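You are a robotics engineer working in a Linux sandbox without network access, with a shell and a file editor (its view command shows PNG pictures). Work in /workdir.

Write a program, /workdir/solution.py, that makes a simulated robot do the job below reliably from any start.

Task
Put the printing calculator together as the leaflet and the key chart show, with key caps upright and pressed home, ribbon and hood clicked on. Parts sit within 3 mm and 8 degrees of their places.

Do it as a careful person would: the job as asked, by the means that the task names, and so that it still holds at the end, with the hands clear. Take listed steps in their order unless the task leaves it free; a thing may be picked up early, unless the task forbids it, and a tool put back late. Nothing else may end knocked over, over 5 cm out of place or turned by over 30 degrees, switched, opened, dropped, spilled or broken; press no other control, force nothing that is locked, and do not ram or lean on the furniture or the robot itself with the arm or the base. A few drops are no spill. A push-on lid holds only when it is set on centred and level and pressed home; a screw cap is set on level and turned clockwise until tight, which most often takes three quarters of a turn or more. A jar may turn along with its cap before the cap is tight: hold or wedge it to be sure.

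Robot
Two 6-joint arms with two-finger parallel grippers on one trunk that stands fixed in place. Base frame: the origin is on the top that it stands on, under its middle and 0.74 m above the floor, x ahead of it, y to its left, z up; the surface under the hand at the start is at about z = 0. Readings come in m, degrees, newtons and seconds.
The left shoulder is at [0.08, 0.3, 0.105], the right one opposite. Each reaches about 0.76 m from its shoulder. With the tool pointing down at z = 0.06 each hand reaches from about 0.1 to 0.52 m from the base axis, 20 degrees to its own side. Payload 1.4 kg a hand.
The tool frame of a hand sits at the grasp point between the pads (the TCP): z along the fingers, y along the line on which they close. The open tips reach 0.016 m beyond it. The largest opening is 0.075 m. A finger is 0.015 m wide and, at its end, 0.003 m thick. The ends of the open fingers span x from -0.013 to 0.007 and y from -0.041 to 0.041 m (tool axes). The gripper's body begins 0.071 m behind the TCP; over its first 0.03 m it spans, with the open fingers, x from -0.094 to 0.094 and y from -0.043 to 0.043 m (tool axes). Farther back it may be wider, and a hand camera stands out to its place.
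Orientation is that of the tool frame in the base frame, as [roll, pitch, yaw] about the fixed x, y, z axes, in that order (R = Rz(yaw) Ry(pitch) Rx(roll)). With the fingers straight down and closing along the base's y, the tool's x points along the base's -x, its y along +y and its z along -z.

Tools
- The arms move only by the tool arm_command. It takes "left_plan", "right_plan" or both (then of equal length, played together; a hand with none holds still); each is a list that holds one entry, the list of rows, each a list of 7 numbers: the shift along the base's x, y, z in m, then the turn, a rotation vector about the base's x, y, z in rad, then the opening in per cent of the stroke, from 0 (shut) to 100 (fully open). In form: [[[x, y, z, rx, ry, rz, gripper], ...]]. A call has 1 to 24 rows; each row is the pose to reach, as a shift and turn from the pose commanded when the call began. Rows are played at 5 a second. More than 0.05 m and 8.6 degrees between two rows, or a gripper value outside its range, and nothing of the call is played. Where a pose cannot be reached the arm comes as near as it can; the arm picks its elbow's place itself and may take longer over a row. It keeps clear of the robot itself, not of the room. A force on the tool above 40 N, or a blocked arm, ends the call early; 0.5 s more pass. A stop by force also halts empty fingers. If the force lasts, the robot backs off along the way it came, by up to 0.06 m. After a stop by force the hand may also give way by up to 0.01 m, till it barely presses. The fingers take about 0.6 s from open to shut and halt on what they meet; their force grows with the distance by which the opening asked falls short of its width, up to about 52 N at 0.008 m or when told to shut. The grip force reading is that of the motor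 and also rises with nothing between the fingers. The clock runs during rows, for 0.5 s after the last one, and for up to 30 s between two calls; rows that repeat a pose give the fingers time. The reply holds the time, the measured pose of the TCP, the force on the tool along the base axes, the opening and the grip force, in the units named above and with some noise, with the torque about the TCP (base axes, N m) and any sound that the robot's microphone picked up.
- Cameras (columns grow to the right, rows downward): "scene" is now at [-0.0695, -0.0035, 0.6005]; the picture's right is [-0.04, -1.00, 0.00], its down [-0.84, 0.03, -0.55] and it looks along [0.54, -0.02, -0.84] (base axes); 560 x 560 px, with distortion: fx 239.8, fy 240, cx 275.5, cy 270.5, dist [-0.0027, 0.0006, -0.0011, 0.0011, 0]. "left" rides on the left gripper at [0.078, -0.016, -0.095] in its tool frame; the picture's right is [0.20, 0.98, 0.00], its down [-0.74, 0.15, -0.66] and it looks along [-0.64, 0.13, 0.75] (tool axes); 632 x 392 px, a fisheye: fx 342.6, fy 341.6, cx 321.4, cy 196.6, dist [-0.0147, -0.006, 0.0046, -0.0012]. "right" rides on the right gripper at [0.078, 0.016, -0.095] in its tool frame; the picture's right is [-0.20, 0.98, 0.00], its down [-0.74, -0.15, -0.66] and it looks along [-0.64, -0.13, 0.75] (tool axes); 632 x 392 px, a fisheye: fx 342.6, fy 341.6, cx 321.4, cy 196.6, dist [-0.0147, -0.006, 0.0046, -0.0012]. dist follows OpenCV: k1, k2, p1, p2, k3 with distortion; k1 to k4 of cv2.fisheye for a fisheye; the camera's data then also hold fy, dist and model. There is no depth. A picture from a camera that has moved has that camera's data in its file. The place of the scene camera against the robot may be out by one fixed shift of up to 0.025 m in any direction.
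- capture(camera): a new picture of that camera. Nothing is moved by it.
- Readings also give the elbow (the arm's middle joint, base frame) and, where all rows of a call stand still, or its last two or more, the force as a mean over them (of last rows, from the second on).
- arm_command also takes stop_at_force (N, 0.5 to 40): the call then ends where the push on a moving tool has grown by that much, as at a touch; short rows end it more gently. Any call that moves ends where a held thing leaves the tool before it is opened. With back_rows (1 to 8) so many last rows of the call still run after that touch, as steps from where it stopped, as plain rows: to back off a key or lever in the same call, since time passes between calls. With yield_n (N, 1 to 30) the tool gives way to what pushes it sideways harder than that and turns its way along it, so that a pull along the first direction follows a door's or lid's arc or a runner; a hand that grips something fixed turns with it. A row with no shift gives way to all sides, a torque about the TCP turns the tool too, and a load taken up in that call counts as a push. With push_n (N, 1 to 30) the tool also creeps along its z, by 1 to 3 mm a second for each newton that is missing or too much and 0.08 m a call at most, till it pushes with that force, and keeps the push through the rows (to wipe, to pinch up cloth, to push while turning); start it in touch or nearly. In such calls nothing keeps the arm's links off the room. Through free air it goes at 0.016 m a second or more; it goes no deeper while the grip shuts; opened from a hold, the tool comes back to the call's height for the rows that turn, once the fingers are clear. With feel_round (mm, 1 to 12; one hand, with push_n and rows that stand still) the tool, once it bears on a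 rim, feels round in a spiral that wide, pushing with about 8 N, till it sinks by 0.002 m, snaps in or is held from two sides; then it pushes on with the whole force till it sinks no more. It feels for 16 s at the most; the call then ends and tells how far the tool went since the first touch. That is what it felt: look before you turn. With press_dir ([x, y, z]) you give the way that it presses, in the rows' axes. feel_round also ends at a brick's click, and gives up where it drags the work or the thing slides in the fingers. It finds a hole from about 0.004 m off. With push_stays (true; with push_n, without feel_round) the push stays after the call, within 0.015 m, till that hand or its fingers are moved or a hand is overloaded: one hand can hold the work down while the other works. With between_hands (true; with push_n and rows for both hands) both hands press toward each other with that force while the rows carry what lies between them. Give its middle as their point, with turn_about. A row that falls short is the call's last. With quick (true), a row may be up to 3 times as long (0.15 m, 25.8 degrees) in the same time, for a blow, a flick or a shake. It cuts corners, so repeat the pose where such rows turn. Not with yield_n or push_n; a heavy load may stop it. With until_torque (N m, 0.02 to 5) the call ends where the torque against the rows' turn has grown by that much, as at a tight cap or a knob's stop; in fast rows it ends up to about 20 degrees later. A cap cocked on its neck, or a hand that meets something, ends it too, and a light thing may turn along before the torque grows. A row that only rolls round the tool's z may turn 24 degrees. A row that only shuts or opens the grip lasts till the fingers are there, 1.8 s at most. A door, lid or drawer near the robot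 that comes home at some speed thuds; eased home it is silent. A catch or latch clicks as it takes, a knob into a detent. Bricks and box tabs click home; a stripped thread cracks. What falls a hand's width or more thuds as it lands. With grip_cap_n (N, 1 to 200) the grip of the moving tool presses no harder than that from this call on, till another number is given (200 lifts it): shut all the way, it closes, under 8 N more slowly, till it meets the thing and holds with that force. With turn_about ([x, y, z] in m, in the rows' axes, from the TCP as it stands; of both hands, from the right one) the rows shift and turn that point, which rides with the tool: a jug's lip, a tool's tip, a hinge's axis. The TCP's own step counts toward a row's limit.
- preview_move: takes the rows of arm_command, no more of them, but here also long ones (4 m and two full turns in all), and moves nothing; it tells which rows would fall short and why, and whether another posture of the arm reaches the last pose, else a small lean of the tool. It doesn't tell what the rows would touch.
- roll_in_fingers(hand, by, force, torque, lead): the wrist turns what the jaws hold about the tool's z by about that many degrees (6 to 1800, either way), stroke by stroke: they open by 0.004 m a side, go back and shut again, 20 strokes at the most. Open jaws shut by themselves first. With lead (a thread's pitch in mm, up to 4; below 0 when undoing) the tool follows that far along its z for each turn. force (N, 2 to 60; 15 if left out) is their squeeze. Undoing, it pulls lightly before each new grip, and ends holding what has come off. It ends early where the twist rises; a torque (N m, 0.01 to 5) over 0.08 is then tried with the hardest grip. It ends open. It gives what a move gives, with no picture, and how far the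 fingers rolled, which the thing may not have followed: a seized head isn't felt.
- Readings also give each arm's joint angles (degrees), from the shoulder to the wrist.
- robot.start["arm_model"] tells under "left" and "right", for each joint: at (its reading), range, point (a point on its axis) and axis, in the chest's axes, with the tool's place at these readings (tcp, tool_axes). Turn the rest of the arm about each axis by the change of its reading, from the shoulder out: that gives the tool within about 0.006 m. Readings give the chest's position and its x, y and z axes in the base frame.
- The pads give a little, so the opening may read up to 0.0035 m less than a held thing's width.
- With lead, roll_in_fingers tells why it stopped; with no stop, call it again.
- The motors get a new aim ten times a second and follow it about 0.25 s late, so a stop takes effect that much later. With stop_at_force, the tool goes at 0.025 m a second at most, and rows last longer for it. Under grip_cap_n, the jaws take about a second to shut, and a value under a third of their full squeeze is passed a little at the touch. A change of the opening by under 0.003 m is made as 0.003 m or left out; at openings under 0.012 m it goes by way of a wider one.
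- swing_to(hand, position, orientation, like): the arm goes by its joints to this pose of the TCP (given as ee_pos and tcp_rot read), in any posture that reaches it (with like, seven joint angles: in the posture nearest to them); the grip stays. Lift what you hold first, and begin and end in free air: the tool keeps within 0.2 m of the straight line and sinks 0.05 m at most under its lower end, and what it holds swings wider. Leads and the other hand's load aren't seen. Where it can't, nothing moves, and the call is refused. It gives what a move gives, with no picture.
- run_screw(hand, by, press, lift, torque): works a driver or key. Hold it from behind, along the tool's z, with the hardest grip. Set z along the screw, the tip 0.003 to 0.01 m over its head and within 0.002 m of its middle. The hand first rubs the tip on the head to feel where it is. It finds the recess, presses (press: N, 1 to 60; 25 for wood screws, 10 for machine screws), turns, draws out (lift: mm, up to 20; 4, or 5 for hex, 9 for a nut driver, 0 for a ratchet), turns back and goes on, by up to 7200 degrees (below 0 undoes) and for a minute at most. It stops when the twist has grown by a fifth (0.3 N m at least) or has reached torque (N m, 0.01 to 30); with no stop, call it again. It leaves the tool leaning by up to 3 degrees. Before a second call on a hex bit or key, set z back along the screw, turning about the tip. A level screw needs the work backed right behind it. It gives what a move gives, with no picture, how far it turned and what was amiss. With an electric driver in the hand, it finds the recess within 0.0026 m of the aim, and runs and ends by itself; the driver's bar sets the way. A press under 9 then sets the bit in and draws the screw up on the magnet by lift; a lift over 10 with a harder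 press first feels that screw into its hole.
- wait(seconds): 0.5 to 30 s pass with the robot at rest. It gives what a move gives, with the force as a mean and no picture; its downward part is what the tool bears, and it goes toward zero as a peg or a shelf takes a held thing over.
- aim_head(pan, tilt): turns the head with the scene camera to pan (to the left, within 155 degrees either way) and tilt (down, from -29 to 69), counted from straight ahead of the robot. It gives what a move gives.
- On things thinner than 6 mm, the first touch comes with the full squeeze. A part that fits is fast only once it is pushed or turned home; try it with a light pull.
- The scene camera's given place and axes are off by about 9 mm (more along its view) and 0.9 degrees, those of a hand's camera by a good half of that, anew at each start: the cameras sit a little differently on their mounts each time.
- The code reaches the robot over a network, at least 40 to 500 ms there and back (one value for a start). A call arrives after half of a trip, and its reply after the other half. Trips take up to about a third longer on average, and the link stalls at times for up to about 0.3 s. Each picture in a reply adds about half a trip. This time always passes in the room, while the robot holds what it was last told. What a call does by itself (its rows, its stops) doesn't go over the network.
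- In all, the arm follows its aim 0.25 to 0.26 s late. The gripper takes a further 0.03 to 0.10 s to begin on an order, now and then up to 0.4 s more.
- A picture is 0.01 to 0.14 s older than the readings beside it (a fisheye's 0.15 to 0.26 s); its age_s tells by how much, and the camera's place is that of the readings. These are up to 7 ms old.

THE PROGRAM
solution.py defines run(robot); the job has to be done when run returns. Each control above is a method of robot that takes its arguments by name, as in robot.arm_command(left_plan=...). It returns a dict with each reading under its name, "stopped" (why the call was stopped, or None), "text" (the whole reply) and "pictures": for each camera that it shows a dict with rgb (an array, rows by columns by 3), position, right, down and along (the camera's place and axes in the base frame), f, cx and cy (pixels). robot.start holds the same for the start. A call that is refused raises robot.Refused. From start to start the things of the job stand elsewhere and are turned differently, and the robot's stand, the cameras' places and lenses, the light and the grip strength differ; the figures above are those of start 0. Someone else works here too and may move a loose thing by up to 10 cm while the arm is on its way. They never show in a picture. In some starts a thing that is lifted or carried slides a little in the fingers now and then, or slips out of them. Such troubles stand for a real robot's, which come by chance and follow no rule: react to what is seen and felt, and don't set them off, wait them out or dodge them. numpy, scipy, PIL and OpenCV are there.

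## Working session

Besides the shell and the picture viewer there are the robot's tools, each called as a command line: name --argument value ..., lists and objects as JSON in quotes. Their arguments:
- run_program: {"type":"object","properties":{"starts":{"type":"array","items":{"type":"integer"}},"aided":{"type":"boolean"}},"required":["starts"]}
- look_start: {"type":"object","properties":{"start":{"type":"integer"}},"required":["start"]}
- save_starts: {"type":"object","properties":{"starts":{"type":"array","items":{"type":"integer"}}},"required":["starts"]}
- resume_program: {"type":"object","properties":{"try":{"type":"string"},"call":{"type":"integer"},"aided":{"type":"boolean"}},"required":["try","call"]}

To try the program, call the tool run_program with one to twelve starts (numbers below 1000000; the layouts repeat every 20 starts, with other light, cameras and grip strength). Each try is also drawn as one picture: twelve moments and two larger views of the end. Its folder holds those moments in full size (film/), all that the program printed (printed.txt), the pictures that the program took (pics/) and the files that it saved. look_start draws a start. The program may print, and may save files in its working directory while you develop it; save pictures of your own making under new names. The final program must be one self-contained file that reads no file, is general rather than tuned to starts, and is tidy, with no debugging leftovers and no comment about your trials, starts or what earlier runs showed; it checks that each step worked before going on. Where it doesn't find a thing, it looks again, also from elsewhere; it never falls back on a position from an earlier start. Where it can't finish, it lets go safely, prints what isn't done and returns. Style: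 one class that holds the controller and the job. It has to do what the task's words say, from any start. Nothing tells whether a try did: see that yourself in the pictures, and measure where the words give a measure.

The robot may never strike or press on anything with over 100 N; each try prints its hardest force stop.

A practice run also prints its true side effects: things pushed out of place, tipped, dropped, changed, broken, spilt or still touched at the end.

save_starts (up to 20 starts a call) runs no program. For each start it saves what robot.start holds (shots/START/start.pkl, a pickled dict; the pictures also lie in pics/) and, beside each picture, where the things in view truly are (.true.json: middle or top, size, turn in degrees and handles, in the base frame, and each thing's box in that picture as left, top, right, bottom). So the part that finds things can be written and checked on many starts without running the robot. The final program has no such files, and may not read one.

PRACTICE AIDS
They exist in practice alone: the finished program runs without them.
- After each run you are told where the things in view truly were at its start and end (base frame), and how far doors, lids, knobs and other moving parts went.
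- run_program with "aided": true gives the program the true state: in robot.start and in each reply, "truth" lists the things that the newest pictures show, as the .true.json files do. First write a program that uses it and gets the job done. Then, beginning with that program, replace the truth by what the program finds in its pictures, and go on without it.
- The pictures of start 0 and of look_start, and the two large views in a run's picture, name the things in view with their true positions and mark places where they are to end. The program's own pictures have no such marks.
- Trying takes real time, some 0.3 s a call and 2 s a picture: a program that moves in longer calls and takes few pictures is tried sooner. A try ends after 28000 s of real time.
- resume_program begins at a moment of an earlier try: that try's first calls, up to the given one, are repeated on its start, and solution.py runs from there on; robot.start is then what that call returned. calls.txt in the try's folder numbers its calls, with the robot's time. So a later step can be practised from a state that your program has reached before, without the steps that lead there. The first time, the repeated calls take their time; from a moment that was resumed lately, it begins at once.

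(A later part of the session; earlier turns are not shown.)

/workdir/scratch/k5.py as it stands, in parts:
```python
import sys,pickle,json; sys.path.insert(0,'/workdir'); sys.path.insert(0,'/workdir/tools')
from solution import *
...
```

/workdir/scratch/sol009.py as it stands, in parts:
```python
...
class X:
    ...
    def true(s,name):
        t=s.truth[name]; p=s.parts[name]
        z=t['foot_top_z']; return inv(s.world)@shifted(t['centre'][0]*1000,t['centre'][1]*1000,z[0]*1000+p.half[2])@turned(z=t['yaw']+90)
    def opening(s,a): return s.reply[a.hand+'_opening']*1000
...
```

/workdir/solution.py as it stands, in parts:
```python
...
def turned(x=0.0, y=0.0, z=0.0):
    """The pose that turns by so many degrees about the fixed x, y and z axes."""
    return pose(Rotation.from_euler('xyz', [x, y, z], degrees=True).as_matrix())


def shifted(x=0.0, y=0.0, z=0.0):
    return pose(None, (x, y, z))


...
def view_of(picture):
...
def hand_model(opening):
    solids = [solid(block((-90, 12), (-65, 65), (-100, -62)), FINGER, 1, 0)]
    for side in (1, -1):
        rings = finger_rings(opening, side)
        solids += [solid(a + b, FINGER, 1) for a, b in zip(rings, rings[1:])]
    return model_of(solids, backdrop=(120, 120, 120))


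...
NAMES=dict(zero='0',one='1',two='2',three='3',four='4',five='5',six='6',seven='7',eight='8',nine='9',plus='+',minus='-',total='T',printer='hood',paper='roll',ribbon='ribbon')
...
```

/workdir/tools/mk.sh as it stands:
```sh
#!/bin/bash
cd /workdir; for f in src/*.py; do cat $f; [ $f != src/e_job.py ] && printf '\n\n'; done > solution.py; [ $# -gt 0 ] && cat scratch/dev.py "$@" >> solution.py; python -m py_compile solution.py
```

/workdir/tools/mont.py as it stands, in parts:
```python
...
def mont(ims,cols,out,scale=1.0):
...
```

run_program --starts '[1,2,3,4,5,6,8,10,11,12,14,15]' --aided true

```text
start 1: the program ran to its end; ended at 48 s after 26 calls; force stops 0; side effects: none; picture: runs/010_start1/film.png
truly, at the start (base frame, m): paper roll middle [0.34, -0.235, 0.028], turned -90.0 degrees; zero key cap middle [0.242, 0.18, 0.011], turned -98.0 degrees; one key cap middle [0.36, 0.18, 0.011], turned -91.0 degrees; two key cap middle [0.255, -0.22, 0.011], turned 6.0 degrees; three key cap middle [0.42, 0.12, 0.011], turned -94.0 degrees; four key cap middle [0.3, 0.18, 0.011], turned -177.0 degrees; five key cap middle [0.42, 0.24, 0.011], turned -97.0 degrees; six key cap middle [0.255, -0.34, 0.011], turned -90.0 degrees; seven key cap middle [0.36, 0.12, 0.011], turned 7.0 degrees; eight key cap middle [0.255, -0.28, 0.011], turned -93.0 degrees; nine key cap middle [0.36, 0.24, 0.011], turned -176.0 degrees; total key cap middle [0.3, 0.12, 0.011], turned -96.0 degrees; plus key cap middle [0.42, 0.18, 0.011], turned -89.0 degrees; minus key cap middle [0.3, 0.24, 0.011], turned 8.0 degrees; ribbon cassette middle [0.34, -0.335, 0.012], turned -90.0 degrees; printer hood middle [0.423, -0.28, 0.016], turned -90.0 degrees
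truly, at the end (base frame, m): paper roll middle [0.34, -0.235, 0.028], turned -90.0 degrees; zero key cap middle [0.242, 0.18, 0.011], turned -98.0 degrees; one key cap middle [0.36, 0.18, 0.011], turned -91.0 degrees; two key cap middle [0.255, -0.22, 0.011], turned 6.0 degrees; three key cap middle [0.42, 0.12, 0.011], turned -94.0 degrees; four key cap middle [0.3, 0.18, 0.011], turned -177.0 degrees; five key cap middle [0.42, 0.24, 0.011], turned -97.0 degrees; six key cap middle [0.255, -0.34, 0.011], turned -90.0 degrees; seven key cap middle [0.36, 0.12, 0.011], turned 7.0 degrees; eight key cap middle [0.255, -0.28, 0.011], turned -93.0 degrees; nine key cap middle [0.36, 0.24, 0.011], turned -176.0 degrees; total key cap middle [0.3, 0.12, 0.011], turned -96.0 degrees; plus key cap middle [0.42, 0.18, 0.011], turned -89.0 degrees; minus key cap middle [0.3, 0.24, 0.011], turned 8.0 degrees; ribbon cassette middle [0.34, -0.335, 0.012], turned -90.0 degrees; printer hood middle [0.423, -0.28, 0.016], turned -90.0 degrees
world [352.22 -47.88   0.  ] [ 0.    0.   -0.49]
True [-13.41   8.19  13.57]
True [-5.34  3.56  5.86]
left 0.79 969 [ 3.01  4.48 -3.22  0.37 -0.43 -5.91]
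left 0.76 817 [ 3.25  2.93 -0.64  0.31 -0.48 -0.14]
left 0.65 792 [ 0.09 -0.97 -0.69  0.07  0.39 -0.08]
right 0.86 1073 [ 0.67  6.23 -1.9   0.37 -1.98 -1.77]
right 0.77 841 [-0.1   0.05 -1.04 -0.11  0.02  0.04]
right 0.67 852 [-1.11  0.53 -0.52 -0.07  0.33 -0.22]
calls 26 pictures 12 cpu 5 clock 47.5

start 2: the program ran to its end; ended at 51 s after 26 calls; force stops 0; side effects: none; picture: runs/010_start2/film.png
truly, at the start (base frame, m): paper roll middle [0.29, -0.185, 0.028], turned -90.0 degrees; zero key cap middle [0.178, 0.229, 0.011], turned -100.0 degrees; one key cap middle [0.296, 0.225, 0.011], turned -93.0 degrees; two key cap middle [0.205, -0.17, 0.011], turned 6.0 degrees; three key cap middle [0.354, 0.163, 0.011], turned -96.0 degrees; four key cap middle [0.236, 0.227, 0.011], turned -179.0 degrees; five key cap middle [0.357, 0.283, 0.011], turned -99.0 degrees; six key cap middle [0.205, -0.29, 0.011], turned -90.0 degrees; seven key cap middle [0.294, 0.165, 0.011], turned 5.0 degrees; eight key cap middle [0.205, -0.23, 0.011], turned -93.0 degrees; nine key cap middle [0.297, 0.285, 0.011], turned -178.0 degrees; total key cap middle [0.234, 0.167, 0.011], turned -98.0 degrees; plus key cap middle [0.355, 0.223, 0.011], turned -91.0 degrees; minus key cap middle [0.237, 0.287, 0.011], turned 6.0 degrees; ribbon cassette middle [0.29, -0.285, 0.012], turned -90.0 degrees; printer hood middle [0.373, -0.23, 0.016], turned -90.0 degrees
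truly, at the end (base frame, m): paper roll middle [0.29, -0.185, 0.028], turned -90.0 degrees; zero key cap middle [0.178, 0.229, 0.011], turned -100.0 degrees; one key cap middle [0.296, 0.225, 0.011], turned -93.0 degrees; two key cap middle [0.205, -0.17, 0.011], turned 6.0 degrees; three key cap middle [0.354, 0.163, 0.011], turned -96.0 degrees; four key cap middle [0.236, 0.227, 0.011], turned -179.0 degrees; five key cap middle [0.357, 0.283, 0.011], turned -99.0 degrees; six key cap middle [0.205, -0.29, 0.011], turned -90.0 degrees; seven key cap middle [0.294, 0.165, 0.011], turned 5.0 degrees; eight key cap middle [0.205, -0.23, 0.011], turned -93.0 degrees; nine key cap middle [0.297, 0.285, 0.011], turned -178.0 degrees; total key cap middle [0.234, 0.167, 0.011], turned -98.0 degrees; plus key cap middle [0.355, 0.223, 0.011], turned -91.0 degrees; minus key cap middle [0.237, 0.287, 0.011], turned 6.0 degrees; ribbon cassette middle [0.29, -0.285, 0.012], turned -90.0 degrees; printer hood middle [0.373, -0.23, 0.016], turned -90.0 degrees
world [307.61  -0.79   0.  ] [0.  0.  0.9]
True [-3.55  4.67  3.44]
True [-4.01  2.39 -6.03]
left 0.79 988 [ 4.26 -6.32 -3.14 -1.19 -1.56 -2.96]
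left 0.76 832 [ 3.27  1.9  -0.21  0.03 -0.01 -0.03]
left 0.66 801 [ 0.66 -1.68 -0.86  0.19  0.18  0.03]
right 0.85 971 [ 7.75  0.18 -3.82 -0.04 -1.62  2.43]
right 0.77 816 [ 1.02 -0.49 -0.21 -0.12 -0.08 -0.  ]
right 0.63 775 [-1.02  0.26 -1.04 -0.1   0.22 -0.17]
calls 26 pictures 12 cpu 6 clock 50.0

start 3: the program ran to its end; ended at 45 s after 26 calls; force stops 0; side effects: none; picture: runs/010_start3/film.png
truly, at the start (base frame, m): paper roll middle [0.34, -0.085, 0.028], turned -90.0 degrees; zero key cap middle [0.224, 0.333, 0.011], turned -98.0 degrees; one key cap middle [0.342, 0.334, 0.011], turned -91.0 degrees; two key cap middle [0.255, -0.07, 0.011], turned 6.0 degrees; three key cap middle [0.402, 0.274, 0.011], turned -94.0 degrees; four key cap middle [0.282, 0.333, 0.011], turned -177.0 degrees; five key cap middle [0.401, 0.394, 0.011], turned -97.0 degrees; six key cap middle [0.255, -0.19, 0.011], turned -90.0 degrees; seven key cap middle [0.342, 0.274, 0.011], turned 7.0 degrees; eight key cap middle [0.255, -0.13, 0.011], turned -93.0 degrees; nine key cap middle [0.341, 0.394, 0.011], turned -176.0 degrees; total key cap middle [0.282, 0.273, 0.011], turned -96.0 degrees; plus key cap middle [0.402, 0.334, 0.011], turned -89.0 degrees; minus key cap middle [0.281, 0.393, 0.011], turned 8.0 degrees; ribbon cassette middle [0.34, -0.185, 0.012], turned -90.0 degrees; printer hood middle [0.423, -0.13, 0.016], turned -90.0 degrees
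truly, at the end (base frame, m): paper roll middle [0.34, -0.085, 0.028], turned -90.0 degrees; zero key cap middle [0.224, 0.333, 0.011], turned -98.0 degrees; one key cap middle [0.342, 0.334, 0.011], turned -91.0 degrees; two key cap middle [0.255, -0.07, 0.011], turned 6.0 degrees; three key cap middle [0.402, 0.274, 0.011], turned -94.0 degrees; four key cap middle [0.282, 0.333, 0.011], turned -177.0 degrees; five key cap middle [0.401, 0.394, 0.011], turned -97.0 degrees; six key cap middle [0.255, -0.19, 0.011], turned -90.0 degrees; seven key cap middle [0.342, 0.274, 0.011], turned 7.0 degrees; eight key cap middle [0.255, -0.13, 0.011], turned -93.0 degrees; nine key cap middle [0.341, 0.394, 0.011], turned -176.0 degrees; total key cap middle [0.282, 0.273, 0.011], turned -96.0 degrees; plus key cap middle [0.402, 0.334, 0.011], turned -89.0 degrees; minus key cap middle [0.281, 0.393, 0.011], turned 8.0 degrees; ribbon cassette middle [0.34, -0.185, 0.012], turned -90.0 degrees; printer hood middle [0.423, -0.13, 0.016], turned -90.0 degrees
world [350.14  89.08   0.  ] [ 0.    0.   -0.87]
True [-6.88  4.5   2.85]
True [ 0.93 -1.52 -1.04]
left 0.76 892 [ 1.85 -8.06 -2.13  0.71  0.09  0.95]
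left 0.78 846 [-0.67  0.58 -0.38  0.12 -0.16  0.04]
left 0.61 738 [-0.45  0.14 -0.26  0.23  0.28  0.16]
right 0.87 1071 [  4.63 -19.9   -4.62  -2.53   1.04   2.59]
right 0.8 933 [ 2.38 -3.21 -0.69 -0.64 -0.27  0.25]
right 0.65 884 [-0.14 -0.03 -0.86 -0.09  0.75 -0.01]
calls 26 pictures 12 cpu 6 clock 44.5

start 4: the program ran to its end; ended at 52 s after 26 calls; force stops 0; side effects: none; picture: runs/010_start4/film.png
truly, at the start (base frame, m): paper roll middle [0.34, -0.185, 0.028], turned -90.0 degrees; zero key cap middle [0.235, 0.236, 0.011], turned -95.0 degrees; one key cap middle [0.352, 0.241, 0.011], turned -88.0 degrees; two key cap middle [0.255, -0.17, 0.011], turned 6.0 degrees; three key cap middle [0.415, 0.184, 0.011], turned -91.0 degrees; four key cap middle [0.293, 0.238, 0.011], turned -174.0 degrees; five key cap middle [0.409, 0.304, 0.011], turned -94.0 degrees; six key cap middle [0.255, -0.29, 0.011], turned -90.0 degrees; seven key cap middle [0.355, 0.181, 0.011], turned 10.0 degrees; eight key cap middle [0.255, -0.23, 0.011], turned -93.0 degrees; nine key cap middle [0.35, 0.301, 0.011], turned -173.0 degrees; total key cap middle [0.295, 0.178, 0.011], turned -93.0 degrees; plus key cap middle [0.412, 0.244, 0.011], turned -86.0 degrees; minus key cap middle [0.29, 0.298, 0.011], turned 11.0 degrees; ribbon cassette middle [0.34, -0.285, 0.012], turned -90.0 degrees; printer hood middle [0.423, -0.23, 0.016], turned -90.0 degrees
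truly, at the end (base frame, m): paper roll middle [0.34, -0.185, 0.028], turned -90.0 degrees; zero key cap middle [0.235, 0.236, 0.011], turned -95.0 degrees; one key cap middle [0.352, 0.241, 0.011], turned -88.0 degrees; two key cap middle [0.255, -0.17, 0.011], turned 6.0 degrees; three key cap middle [0.415, 0.184, 0.011], turned -91.0 degrees; four key cap middle [0.293, 0.238, 0.011], turned -174.0 degrees; five key cap middle [0.409, 0.304, 0.011], turned -94.0 degrees; six key cap middle [0.255, -0.29, 0.011], turned -90.0 degrees; seven key cap middle [0.355, 0.181, 0.011], turned 10.0 degrees; eight key cap middle [0.255, -0.23, 0.011], turned -93.0 degrees; nine key cap middle [0.35, 0.301, 0.011], turned -173.0 degrees; total key cap middle [0.295, 0.178, 0.011], turned -93.0 degrees; plus key cap middle [0.412, 0.244, 0.011], turned -86.0 degrees; minus key cap middle [0.29, 0.298, 0.011], turned 11.0 degrees; ribbon cassette middle [0.34, -0.285, 0.012], turned -90.0 degrees; printer hood middle [0.423, -0.23, 0.016], turned -90.0 degrees
world [338.94   6.6    0.  ] [ 0.    0.   -0.07]
True [-0.9   1.6   0.92]
True [ 3.33 -0.78 -3.92]
left 0.74 968 [-12.56   5.59  -3.34  -1.     0.07   0.99]
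left 0.77 852 [ 0.68  0.62 -0.18  0.13 -0.09  0.02]
left 0.66 844 [-0.83 -0.35 -1.17  0.12  0.22  0.17]
right 0.79 1075 [-11.38  10.88  -2.68  -0.26  -2.97   0.44]
right 0.77 910 [-0.57 -0.05 -0.61  0.08 -0.05  0.38]
right 0.65 847 [ 0.19  0.01 -0.57 -0.02  0.82 -0.13]
calls 26 pictures 12 cpu 6 clock 51.4

start 5: the program ran to its end; ended at 45 s after 26 calls; force stops 0; side effects: none; picture: runs/010_start5/film.png
truly, at the start (base frame, m): paper roll middle [0.34, -0.185, 0.028], turned -90.0 degrees; zero key cap middle [0.238, 0.243, 0.011], turned -99.0 degrees; one key cap middle [0.356, 0.241, 0.011], turned -92.0 degrees; two key cap middle [0.255, -0.17, 0.011], turned 6.0 degrees; three key cap middle [0.416, 0.181, 0.011], turned -95.0 degrees; four key cap middle [0.296, 0.242, 0.011], turned -178.0 degrees; five key cap middle [0.417, 0.301, 0.011], turned -98.0 degrees; six key cap middle [0.255, -0.29, 0.011], turned -90.0 degrees; seven key cap middle [0.356, 0.181, 0.011], turned 6.0 degrees; eight key cap middle [0.255, -0.23, 0.011], turned -93.0 degrees; nine key cap middle [0.357, 0.301, 0.011], turned -177.0 degrees; total key cap middle [0.296, 0.182, 0.011], turned -97.0 degrees; plus key cap middle [0.416, 0.241, 0.011], turned -90.0 degrees; minus key cap middle [0.297, 0.302, 0.011], turned 7.0 degrees; ribbon cassette middle [0.34, -0.285, 0.012], turned -90.0 degrees; printer hood middle [0.423, -0.23, 0.016], turned -90.0 degrees
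truly, at the end (base frame, m): paper roll middle [0.34, -0.185, 0.028], turned -90.0 degrees; zero key cap middle [0.238, 0.243, 0.011], turned -99.0 degrees; one key cap middle [0.356, 0.241, 0.011], turned -92.0 degrees; two key cap middle [0.255, -0.17, 0.011], turned 6.0 degrees; three key cap middle [0.416, 0.181, 0.011], turned -95.0 degrees; four key cap middle [0.296, 0.242, 0.011], turned -178.0 degrees; five key cap middle [0.417, 0.301, 0.011], turned -98.0 degrees; six key cap middle [0.255, -0.29, 0.011], turned -90.0 degrees; seven key cap middle [0.356, 0.181, 0.011], turned 6.0 degrees; eight key cap middle [0.255, -0.23, 0.011], turned -93.0 degrees; nine key cap middle [0.357, 0.301, 0.011], turned -177.0 degrees; total key cap middle [0.296, 0.182, 0.011], turned -97.0 degrees; plus key cap middle [0.416, 0.241, 0.011], turned -90.0 degrees; minus key cap middle [0.297, 0.302, 0.011], turned 7.0 degrees; ribbon cassette middle [0.34, -0.285, 0.012], turned -90.0 degrees; printer hood middle [0.423, -0.23, 0.016], turned -90.0 degrees
world [353.79  11.49   0.  ] [0.   0.   0.17]
True [  9.6    0.08 -10.29]
True [ 0.12 -0.99  6.69]
left 0.84 1062 [ 8.55 19.42 -3.25  3.    1.14  3.63]
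left 0.79 938 [-5.31 -1.03 -0.68  0.61  0.03 -0.13]
left 0.65 853 [0.69 0.44 0.11 0.35 0.52 0.24]
right 0.82 1092 [ 5.17 14.34 -4.23 -1.16 -2.83  0.55]
right 0.77 923 [ 0.1  -0.08 -0.08 -0.08 -0.03  0.05]
right 0.67 858 [-0.35  0.66 -0.6  -0.26  0.14 -0.19]
calls 26 pictures 12 cpu 6 clock 44.5

start 6: the program ran to its end; ended at 52 s after 26 calls; force stops 0; side effects: none; picture: runs/010_start6/film.png
truly, at the start (base frame, m): paper roll middle [0.34, -0.135, 0.028], turned -90.0 degrees; zero key cap middle [0.23, 0.314, 0.011], turned -98.0 degrees; one key cap middle [0.348, 0.315, 0.011], turned -91.0 degrees; two key cap middle [0.255, -0.12, 0.011], turned 6.0 degrees; three key cap middle [0.408, 0.255, 0.011], turned -94.0 degrees; four key cap middle [0.288, 0.314, 0.011], turned -177.0 degrees; five key cap middle [0.408, 0.375, 0.011], turned -97.0 degrees; six key cap middle [0.255, -0.24, 0.011], turned -90.0 degrees; seven key cap middle [0.348, 0.255, 0.011], turned 7.0 degrees; eight key cap middle [0.255, -0.18, 0.011], turned -93.0 degrees; nine key cap middle [0.348, 0.375, 0.011], turned -176.0 degrees; total key cap middle [0.288, 0.254, 0.011], turned -96.0 degrees; plus key cap middle [0.408, 0.315, 0.011], turned -89.0 degrees; minus key cap middle [0.288, 0.374, 0.011], turned 8.0 degrees; ribbon cassette middle [0.34, -0.235, 0.012], turned -90.0 degrees; printer hood middle [0.423, -0.18, 0.016], turned -90.0 degrees
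truly, at the end (base frame, m): paper roll middle [0.34, -0.135, 0.028], turned -90.0 degrees; zero key cap middle [0.23, 0.314, 0.011], turned -98.0 degrees; one key cap middle [0.348, 0.315, 0.011], turned -91.0 degrees; two key cap middle [0.255, -0.12, 0.011], turned 6.0 degrees; three key cap middle [0.408, 0.255, 0.011], turned -94.0 degrees; four key cap middle [0.288, 0.314, 0.011], turned -177.0 degrees; five key cap middle [0.408, 0.375, 0.011], turned -97.0 degrees; six key cap middle [0.255, -0.24, 0.011], turned -90.0 degrees; seven key cap middle [0.348, 0.255, 0.011], turned 7.0 degrees; eight key cap middle [0.255, -0.18, 0.011], turned -93.0 degrees; nine key cap middle [0.348, 0.375, 0.011], turned -176.0 degrees; total key cap middle [0.288, 0.254, 0.011], turned -96.0 degrees; plus key cap middle [0.408, 0.315, 0.011], turned -89.0 degrees; minus key cap middle [0.288, 0.374, 0.011], turned 8.0 degrees; ribbon cassette middle [0.34, -0.235, 0.012], turned -90.0 degrees; printer hood middle [0.423, -0.18, 0.016], turned -90.0 degrees
world [364.28  49.76   0.  ] [ 0.    0.   -0.56]
True [-2.87 -0.68  3.2 ]
True [4.73 1.31 1.86]
left 0.76 944 [14.61 -1.79 -2.87  0.2  -1.86  0.78]
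left 0.79 912 [-0.83 -0.54 -0.63  0.27 -0.25  0.1 ]
left 0.68 887 [-0.48  0.47 -0.79  0.38 -0.13  0.03]
right 0.88 1078 [14.73 -4.59 -2.5  -1.    0.57 -1.96]
right 0.81 974 [-1.28 -0.55 -0.45 -0.14  0.31  0.08]
right 0.65 899 [-0.54 -0.11 -0.76 -0.08  0.64 -0.05]
calls 26 pictures 12 cpu 6 clock 51.2

start 8: the program ran to its end; ended at 51 s after 26 calls; force stops 0; side effects: none; picture: runs/010_start8/film.png
truly, at the start (base frame, m): paper roll middle [0.34, -0.135, 0.028], turned -90.0 degrees; zero key cap middle [0.242, 0.28, 0.011], turned -98.0 degrees; one key cap middle [0.36, 0.28, 0.011], turned -91.0 degrees; two key cap middle [0.255, -0.12, 0.011], turned 6.0 degrees; three key cap middle [0.42, 0.22, 0.011], turned -94.0 degrees; four key cap middle [0.3, 0.28, 0.011], turned -177.0 degrees; five key cap middle [0.42, 0.34, 0.011], turned -97.0 degrees; six key cap middle [0.255, -0.24, 0.011], turned -90.0 degrees; seven key cap middle [0.36, 0.22, 0.011], turned 7.0 degrees; eight key cap middle [0.255, -0.18, 0.011], turned -93.0 degrees; nine key cap middle [0.36, 0.34, 0.011], turned -176.0 degrees; total key cap middle [0.3, 0.22, 0.011], turned -96.0 degrees; plus key cap middle [0.42, 0.28, 0.011], turned -89.0 degrees; minus key cap middle [0.3, 0.34, 0.011], turned 8.0 degrees; ribbon cassette middle [0.34, -0.235, 0.012], turned -90.0 degrees; printer hood middle [0.423, -0.18, 0.016], turned -90.0 degrees
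truly, at the end (base frame, m): paper roll middle [0.34, -0.135, 0.028], turned -90.0 degrees; zero key cap middle [0.242, 0.28, 0.011], turned -98.0 degrees; one key cap middle [0.36, 0.28, 0.011], turned -91.0 degrees; two key cap middle [0.255, -0.12, 0.011], turned 6.0 degrees; three key cap middle [0.42, 0.22, 0.011], turned -94.0 degrees; four key cap middle [0.3, 0.28, 0.011], turned -177.0 degrees; five key cap middle [0.42, 0.34, 0.011], turned -97.0 degrees; six key cap middle [0.255, -0.24, 0.011], turned -90.0 degrees; seven key cap middle [0.36, 0.22, 0.011], turned 7.0 degrees; eight key cap middle [0.255, -0.18, 0.011], turned -93.0 degrees; nine key cap middle [0.36, 0.34, 0.011], turned -176.0 degrees; total key cap middle [0.3, 0.22, 0.011], turned -96.0 degrees; plus key cap middle [0.42, 0.28, 0.011], turned -89.0 degrees; minus key cap middle [0.3, 0.34, 0.011], turned 8.0 degrees; ribbon cassette middle [0.34, -0.235, 0.012], turned -90.0 degrees; printer hood middle [0.423, -0.18, 0.016], turned -90.0 degrees
world [347.82  51.91   0.  ] [ 0.   0.  -0.7]
True [ 2.38 -2.46 -0.22]
True [ 2.77  0.16 -3.47]
left 0.8 978 [ 2.74  9.98 -2.97  3.18  1.2   0.62]
left 0.81 945 [-0.99  0.91  1.03  0.27 -0.08  0.01]
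left 0.66 856 [-0.73 -0.03  0.3   0.77  0.45  0.15]
right 0.86 1083 [ 2.09 -4.53 -4.81 -3.28 -0.34  0.3 ]
right 0.81 956 [ 0.03 -1.19 -0.34 -0.38 -0.01  0.1 ]
right 0.7 941 [-0.38  0.03 -0.31 -0.48  0.75  0.06]
calls 26 pictures 12 cpu 6 clock 50.4

start 10: the program ran to its end; ended at 50 s after 26 calls; force stops 0; side effects: none; picture: runs/010_start10/film.png
truly, at the start (base frame, m): paper roll middle [0.34, -0.235, 0.028], turned -90.0 degrees; zero key cap middle [0.236, 0.219, 0.011], turned -99.0 degrees; one key cap middle [0.354, 0.216, 0.011], turned -92.0 degrees; two key cap middle [0.255, -0.22, 0.011], turned 6.0 degrees; three key cap middle [0.412, 0.155, 0.011], turned -95.0 degrees; four key cap middle [0.294, 0.217, 0.011], turned -178.0 degrees; five key cap middle [0.415, 0.275, 0.011], turned -98.0 degrees; six key cap middle [0.255, -0.34, 0.011], turned -90.0 degrees; seven key cap middle [0.352, 0.156, 0.011], turned 6.0 degrees; eight key cap middle [0.255, -0.28, 0.011], turned -93.0 degrees; nine key cap middle [0.355, 0.276, 0.011], turned -177.0 degrees; total key cap middle [0.292, 0.157, 0.011], turned -97.0 degrees; plus key cap middle [0.414, 0.215, 0.011], turned -90.0 degrees; minus key cap middle [0.295, 0.277, 0.011], turned 7.0 degrees; ribbon cassette middle [0.34, -0.335, 0.012], turned -90.0 degrees; printer hood middle [0.423, -0.28, 0.016], turned -90.0 degrees
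truly, at the end (base frame, m): paper roll middle [0.34, -0.235, 0.028], turned -90.0 degrees; zero key cap middle [0.236, 0.219, 0.011], turned -99.0 degrees; one key cap middle [0.354, 0.216, 0.011], turned -92.0 degrees; two key cap middle [0.255, -0.22, 0.011], turned 6.0 degrees; three key cap middle [0.412, 0.155, 0.011], turned -95.0 degrees; four key cap middle [0.294, 0.217, 0.011], turned -178.0 degrees; five key cap middle [0.415, 0.275, 0.011], turned -98.0 degrees; six key cap middle [0.255, -0.34, 0.011], turned -90.0 degrees; seven key cap middle [0.352, 0.156, 0.011], turned 6.0 degrees; eight key cap middle [0.255, -0.28, 0.011], turned -93.0 degrees; nine key cap middle [0.355, 0.276, 0.011], turned -177.0 degrees; total key cap middle [0.292, 0.157, 0.011], turned -97.0 degrees; plus key cap middle [0.414, 0.215, 0.011], turned -90.0 degrees; minus key cap middle [0.295, 0.277, 0.011], turned 7.0 degrees; ribbon cassette middle [0.34, -0.335, 0.012], turned -90.0 degrees; printer hood middle [0.423, -0.28, 0.016], turned -90.0 degrees
world [372.83 -41.73   0.  ] [ 0.    0.   -1.26]
True [ 2.46 -0.91  0.09]
True [ 1.83  0.43 -7.96]
left 0.78 937 [27.15 11.93 -3.07  2.07 -0.81 -0.95]
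left 0.73 872 [-1.56  1.43 -0.89  0.1   0.14  0.03]
left 0.64 877 [-0.28  1.15 -0.48  0.35  0.58  0.11]
right 0.87 1065 [18.59 14.83 -1.29  2.02 -2.57  0.39]
right 0.77 862 [ 2.3  -1.04 -0.02 -0.06  0.06  0.08]
right 0.62 792 [-0.09  1.15 -0.48  0.12  0.21 -0.24]
calls 26 pictures 12 cpu 6 clock 49.2

start 11: the program ran to its end; ended at 47 s after 26 calls; force stops 0; side effects: none; picture: runs/010_start11/film.png
truly, at the start (base frame, m): paper roll middle [0.34, -0.185, 0.028], turned -90.0 degrees; zero key cap middle [0.236, 0.229, 0.011], turned -97.0 degrees; one key cap middle [0.354, 0.232, 0.011], turned -90.0 degrees; two key cap middle [0.255, -0.17, 0.011], turned 6.0 degrees; three key cap middle [0.415, 0.173, 0.011], turned -93.0 degrees; four key cap middle [0.294, 0.231, 0.011], turned -176.0 degrees; five key cap middle [0.412, 0.293, 0.011], turned -96.0 degrees; six key cap middle [0.255, -0.29, 0.011], turned -90.0 degrees; seven key cap middle [0.355, 0.172, 0.011], turned 8.0 degrees; eight key cap middle [0.255, -0.23, 0.011], turned -93.0 degrees; nine key cap middle [0.352, 0.292, 0.011], turned -175.0 degrees; total key cap middle [0.295, 0.171, 0.011], turned -95.0 degrees; plus key cap middle [0.414, 0.233, 0.011], turned -88.0 degrees; minus key cap middle [0.292, 0.291, 0.011], turned 9.0 degrees; ribbon cassette middle [0.34, -0.285, 0.012], turned -90.0 degrees; printer hood middle [0.423, -0.23, 0.016], turned -90.0 degrees
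truly, at the end (base frame, m): paper roll middle [0.34, -0.185, 0.028], turned -90.0 degrees; zero key cap middle [0.236, 0.229, 0.011], turned -97.0 degrees; one key cap middle [0.354, 0.232, 0.011], turned -90.0 degrees; two key cap middle [0.255, -0.17, 0.011], turned 6.0 degrees; three key cap middle [0.415, 0.173, 0.011], turned -93.0 degrees; four key cap middle [0.294, 0.231, 0.011], turned -176.0 degrees; five key cap middle [0.412, 0.293, 0.011], turned -96.0 degrees; six key cap middle [0.255, -0.29, 0.011], turned -90.0 degrees; seven key cap middle [0.355, 0.172, 0.011], turned 8.0 degrees; eight key cap middle [0.255, -0.23, 0.011], turned -93.0 degrees; nine key cap middle [0.352, 0.292, 0.011], turned -175.0 degrees; total key cap middle [0.295, 0.171, 0.011], turned -95.0 degrees; plus key cap middle [0.414, 0.233, 0.011], turned -88.0 degrees; minus key cap middle [0.292, 0.291, 0.011], turned 9.0 degrees; ribbon cassette middle [0.34, -0.285, 0.012], turned -90.0 degrees; printer hood middle [0.423, -0.23, 0.016], turned -90.0 degrees
world [357.48  10.91   0.  ] [ 0.    0.   -1.13]
True [-3.25  1.41  4.21]
True [ 1.4  -1.58  0.39]
left 0.78 997 [ 5.57  0.84 -2.74 -2.37 -4.1  -1.9 ]
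left 0.75 869 [ 0.6   0.72 -1.12  0.02 -0.15  0.03]
left 0.67 890 [-0.9  -0.69 -0.5   0.41  0.13  0.12]
right 0.82 1091 [ 4.12 20.11 -3.3   1.98 -2.88 -2.22]
right 0.8 956 [ 0.59 -0.13  0.49 -0.09  0.1  -0.05]
right 0.67 898 [-1.14  1.16 -0.97 -0.09  0.19 -0.12]
calls 26 pictures 12 cpu 6 clock 46.8

start 12: the program ran to its end; ended at 48 s after 26 calls; force stops 0; side effects: none; picture: runs/010_start12/film.png
truly, at the start (base frame, m): paper roll middle [0.34, -0.185, 0.028], turned -90.0 degrees; zero key cap middle [0.234, 0.243, 0.011], turned -101.0 degrees; one key cap middle [0.352, 0.237, 0.011], turned -94.0 degrees; two key cap middle [0.255, -0.17, 0.011], turned 6.0 degrees; three key cap middle [0.409, 0.174, 0.011], turned -97.0 degrees; four key cap middle [0.292, 0.24, 0.011], turned -180.0 degrees; five key cap middle [0.414, 0.294, 0.011], turned -100.0 degrees; six key cap middle [0.255, -0.29, 0.011], turned -90.0 degrees; seven key cap middle [0.349, 0.177, 0.011], turned 4.0 degrees; eight key cap middle [0.255, -0.23, 0.011], turned -93.0 degrees; nine key cap middle [0.354, 0.297, 0.011], turned -179.0 degrees; total key cap middle [0.289, 0.18, 0.011], turned -99.0 degrees; plus key cap middle [0.412, 0.234, 0.011], turned -92.0 degrees; minus key cap middle [0.294, 0.3, 0.011], turned 5.0 degrees; ribbon cassette middle [0.34, -0.285, 0.012], turned -90.0 degrees; printer hood middle [0.423, -0.23, 0.016], turned -90.0 degrees
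truly, at the end (base frame, m): paper roll middle [0.34, -0.185, 0.028], turned -90.0 degrees; zero key cap middle [0.234, 0.243, 0.011], turned -101.0 degrees; one key cap middle [0.352, 0.237, 0.011], turned -94.0 degrees; two key cap middle [0.255, -0.17, 0.011], turned 6.0 degrees; three key cap middle [0.409, 0.174, 0.011], turned -97.0 degrees; four key cap middle [0.292, 0.24, 0.011], turned -180.0 degrees; five key cap middle [0.414, 0.294, 0.011], turned -100.0 degrees; six key cap middle [0.255, -0.29, 0.011], turned -90.0 degrees; seven key cap middle [0.349, 0.177, 0.011], turned 4.0 degrees; eight key cap middle [0.255, -0.23, 0.011], turned -93.0 degrees; nine key cap middle [0.354, 0.297, 0.011], turned -179.0 degrees; total key cap middle [0.289, 0.18, 0.011], turned -99.0 degrees; plus key cap middle [0.412, 0.234, 0.011], turned -92.0 degrees; minus key cap middle [0.294, 0.3, 0.011], turned 5.0 degrees; ribbon cassette middle [0.34, -0.285, 0.012], turned -90.0 degrees; printer hood middle [0.423, -0.23, 0.016], turned -90.0 degrees
world [360.61 -17.84   0.  ] [ 0.    0.   -0.61]
True [ 0.98 -2.82 -5.75]
True [-3.15  1.07 -5.5 ]
left 0.8 1003 [  6.25 -26.17  -2.43  -2.29  -3.04  -2.44]
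left 0.76 864 [ 1.62  1.55 -0.28  0.06 -0.26  0.09]
left 0.62 828 [ 0.14 -1.04 -0.82  0.    0.14  0.12]
right 0.86 1046 [  8.62 -15.07  -2.8    0.49  -1.73  -0.27]
right 0.79 868 [ 1.08 -0.85 -0.14 -0.23  0.12  0.04]
right 0.71 880 [-0.86  0.62 -0.2  -0.42  0.42 -0.18]
calls 26 pictures 12 cpu 6 clock 47.6

start 14: the program ran to its end; ended at 46 s after 26 calls; force stops 0; side effects: none; picture: runs/010_start14/film.png
truly, at the start (base frame, m): paper roll middle [0.34, -0.285, 0.028], turned -90.0 degrees; zero key cap middle [0.241, 0.156, 0.011], turned -98.0 degrees; one key cap middle [0.359, 0.156, 0.011], turned -91.0 degrees; two key cap middle [0.255, -0.27, 0.011], turned 6.0 degrees; three key cap middle [0.42, 0.096, 0.011], turned -94.0 degrees; four key cap middle [0.299, 0.156, 0.011], turned -177.0 degrees; five key cap middle [0.419, 0.216, 0.011], turned -97.0 degrees; six key cap middle [0.255, -0.39, 0.011], turned -90.0 degrees; seven key cap middle [0.36, 0.096, 0.011], turned 7.0 degrees; eight key cap middle [0.255, -0.33, 0.011], turned -93.0 degrees; nine key cap middle [0.359, 0.216, 0.011], turned -176.0 degrees; total key cap middle [0.3, 0.096, 0.011], turned -96.0 degrees; plus key cap middle [0.419, 0.156, 0.011], turned -89.0 degrees; minus key cap middle [0.299, 0.216, 0.011], turned 8.0 degrees; ribbon cassette middle [0.34, -0.385, 0.012], turned -90.0 degrees; printer hood middle [0.423, -0.33, 0.016], turned -90.0 degrees
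truly, at the end (base frame, m): paper roll middle [0.34, -0.285, 0.028], turned -90.0 degrees; zero key cap middle [0.241, 0.156, 0.011], turned -98.0 degrees; one key cap middle [0.359, 0.156, 0.011], turned -91.0 degrees; two key cap middle [0.255, -0.27, 0.011], turned 6.0 degrees; three key cap middle [0.42, 0.096, 0.011], turned -94.0 degrees; four key cap middle [0.299, 0.156, 0.011], turned -177.0 degrees; five key cap middle [0.419, 0.216, 0.011], turned -97.0 degrees; six key cap middle [0.255, -0.39, 0.011], turned -90.0 degrees; seven key cap middle [0.36, 0.096, 0.011], turned 7.0 degrees; eight key cap middle [0.255, -0.33, 0.011], turned -93.0 degrees; nine key cap middle [0.359, 0.216, 0.011], turned -176.0 degrees; total key cap middle [0.3, 0.096, 0.011], turned -96.0 degrees; plus key cap middle [0.419, 0.156, 0.011], turned -89.0 degrees; minus key cap middle [0.299, 0.216, 0.011], turned 8.0 degrees; ribbon cassette middle [0.34, -0.385, 0.012], turned -90.0 degrees; printer hood middle [0.423, -0.33, 0.016], turned -90.0 degrees
world [ 355.16 -103.11    0.  ] [ 0.    0.   -0.31]
True [-7.2  -3.21  2.1 ]
True [-0.28 -3.35 -0.45]
left 0.8 959 [ 6.74 -0.23 -5.26  1.11 -0.21  0.39]
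left 0.76 859 [-0.26  0.59 -0.16  0.04 -0.14 -0.14]
left 0.64 848 [-0.34 -0.43 -1.28  0.11  0.5  -0.04]
right 0.87 1093 [ 5.41 -1.81 -2.39 -0.25 -1.98  1.92]
right 0.8 902 [ 2.16 -0.86 -0.37 -0.13 -0.21  0.03]
right 0.68 830 [-0.57  0.91 -0.16 -0.14  0.08 -0.09]
calls 26 pictures 12 cpu 6 clock 45.6

start 15: the program ran to its end; ended at 46 s after 26 calls; force stops 0; side effects: none; picture: runs/010_start15/film.png
truly, at the start (base frame, m): paper roll middle [0.34, -0.085, 0.028], turned -90.0 degrees; zero key cap middle [0.231, 0.328, 0.011], turned -99.0 degrees; one key cap middle [0.349, 0.325, 0.011], turned -92.0 degrees; two key cap middle [0.255, -0.07, 0.011], turned 6.0 degrees; three key cap middle [0.408, 0.263, 0.011], turned -95.0 degrees; four key cap middle [0.289, 0.326, 0.011], turned -178.0 degrees; five key cap middle [0.411, 0.383, 0.011], turned -98.0 degrees; six key cap middle [0.255, -0.19, 0.011], turned -90.0 degrees; seven key cap middle [0.348, 0.265, 0.011], turned 6.0 degrees; eight key cap middle [0.255, -0.13, 0.011], turned -93.0 degrees; nine key cap middle [0.351, 0.385, 0.011], turned -177.0 degrees; total key cap middle [0.288, 0.266, 0.011], turned -97.0 degrees; plus key cap middle [0.409, 0.323, 0.011], turned -90.0 degrees; minus key cap middle [0.291, 0.386, 0.011], turned 7.0 degrees; ribbon cassette middle [0.34, -0.185, 0.012], turned -90.0 degrees; printer hood middle [0.423, -0.13, 0.016], turned -90.0 degrees
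truly, at the end (base frame, m): paper roll middle [0.34, -0.085, 0.028], turned -90.0 degrees; zero key cap middle [0.231, 0.328, 0.011], turned -99.0 degrees; one key cap middle [0.349, 0.325, 0.011], turned -92.0 degrees; two key cap middle [0.255, -0.07, 0.011], turned 6.0 degrees; three key cap middle [0.408, 0.263, 0.011], turned -95.0 degrees; four key cap middle [0.289, 0.326, 0.011], turned -178.0 degrees; five key cap middle [0.411, 0.383, 0.011], turned -98.0 degrees; six key cap middle [0.255, -0.19, 0.011], turned -90.0 degrees; seven key cap middle [0.348, 0.265, 0.011], turned 6.0 degrees; eight key cap middle [0.255, -0.13, 0.011], turned -93.0 degrees; nine key cap middle [0.351, 0.385, 0.011], turned -177.0 degrees; total key cap middle [0.288, 0.266, 0.011], turned -97.0 degrees; plus key cap middle [0.409, 0.323, 0.011], turned -90.0 degrees; minus key cap middle [0.291, 0.386, 0.011], turned 7.0 degrees; ribbon cassette middle [0.34, -0.185, 0.012], turned -90.0 degrees; printer hood middle [0.423, -0.13, 0.016], turned -90.0 degrees
world [337.48  87.23   0.  ] [ 0.    0.   -0.51]
True [-1.64  0.95  0.54]
True [ 3.82  1.55 -3.68]
left 0.71 952 [-11.41  -8.84  -2.17   1.44  -0.23  -3.76]
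left 0.78 854 [ 2.14  3.02 -0.63 -0.09 -0.43 -0.23]
left 0.65 815 [ 0.24 -0.3  -0.97  0.07  0.17 -0.01]
right 0.81 1107 [-16.14  -7.68  -2.87   1.52  -0.63   0.34]
right 0.81 958 [ 0.45 -1.31 -0.15 -0.15 -0.1   0.59]
right 0.68 923 [ 0.31  0.41 -0.52  0.18  0.49 -0.13]
calls 26 pictures 12 cpu 6 clock 45.5
```

```bash
cd /workdir && cat > tools/lg.py <<'E'
import sys,pickle,glob,functools; sys.path.insert(0,'/workdir'); sys.path.insert(0,'/workdir/tools')
from solution import *; from mont import mont
@functools.lru_cache(None)
def load(run):
    d=pickle.load(open(glob.glob(f'/workdir/runs/{run}/log.pkl')[0],'rb')); d['by']={e[0]:e for e in d['log']}; d['run']=run; return d
def runs(pat): return [p.split('/')[-2] for p in sorted(glob.glob(f'/workdir/runs/{pat}/log.pkl'),key=lambda p:(p.split('/')[-2][:3],int(p.split('start')[-1].split('/')[0])))]
def raw(d,n): return list(d['by'][n][3]['pictures'].values())[0]
def restore(d,m):
    v=view_of(raw(d,m['n'])); vars(v).update({k:x for k,x in m.items()}); v.hiding=[(hand_model(m['opening']),m['eye'])]; return v
def bright(rgb): return np.ascontiguousarray((255*(np.clip(rgb[:,:,::-1],0,255)/255.)**.75).astype('u1'))
def truth(d,n):
    """true poses (calculator frame) from an aided reply"""
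    t0={x['name'].split()[0]:x for x in d['start']['truth']}; o=np.array(t0['ribbon']['centre'][:2])*1000+[10,285]
    return {NAMES[t['name'].split()[0]]:shifted(*(np.array(t['centre'][:2])*1000-o),np.mean(t['foot_top_z'])*1000)@turned(z=t['yaw']+90) for t in (d['by'][n][3]['truth'] if n else d['start']['truth']) if t['name'].split()[0] in NAMES and 'tray' not in t['name']}
def label(im,s): cv2.putText(im,s,(4,14),0,0.5,(0,255,255),1); return im
E
python - <<'E'
import sys; sys.path.insert(0,'/workdir/tools')
from lg import *
ims=[]
for i,r in enumerate(runs('010*')):
    d=load(r); m=d['views'][[3,4,9,10][i%4]]; ims.append(label(np.ascontiguousarray(raw(d,m['n'])['rgb'][::-1,::-1,::-1]),r))
mont(ims,3,'/workdir/scratch/z.png')
E
```

```text
(no output)
```

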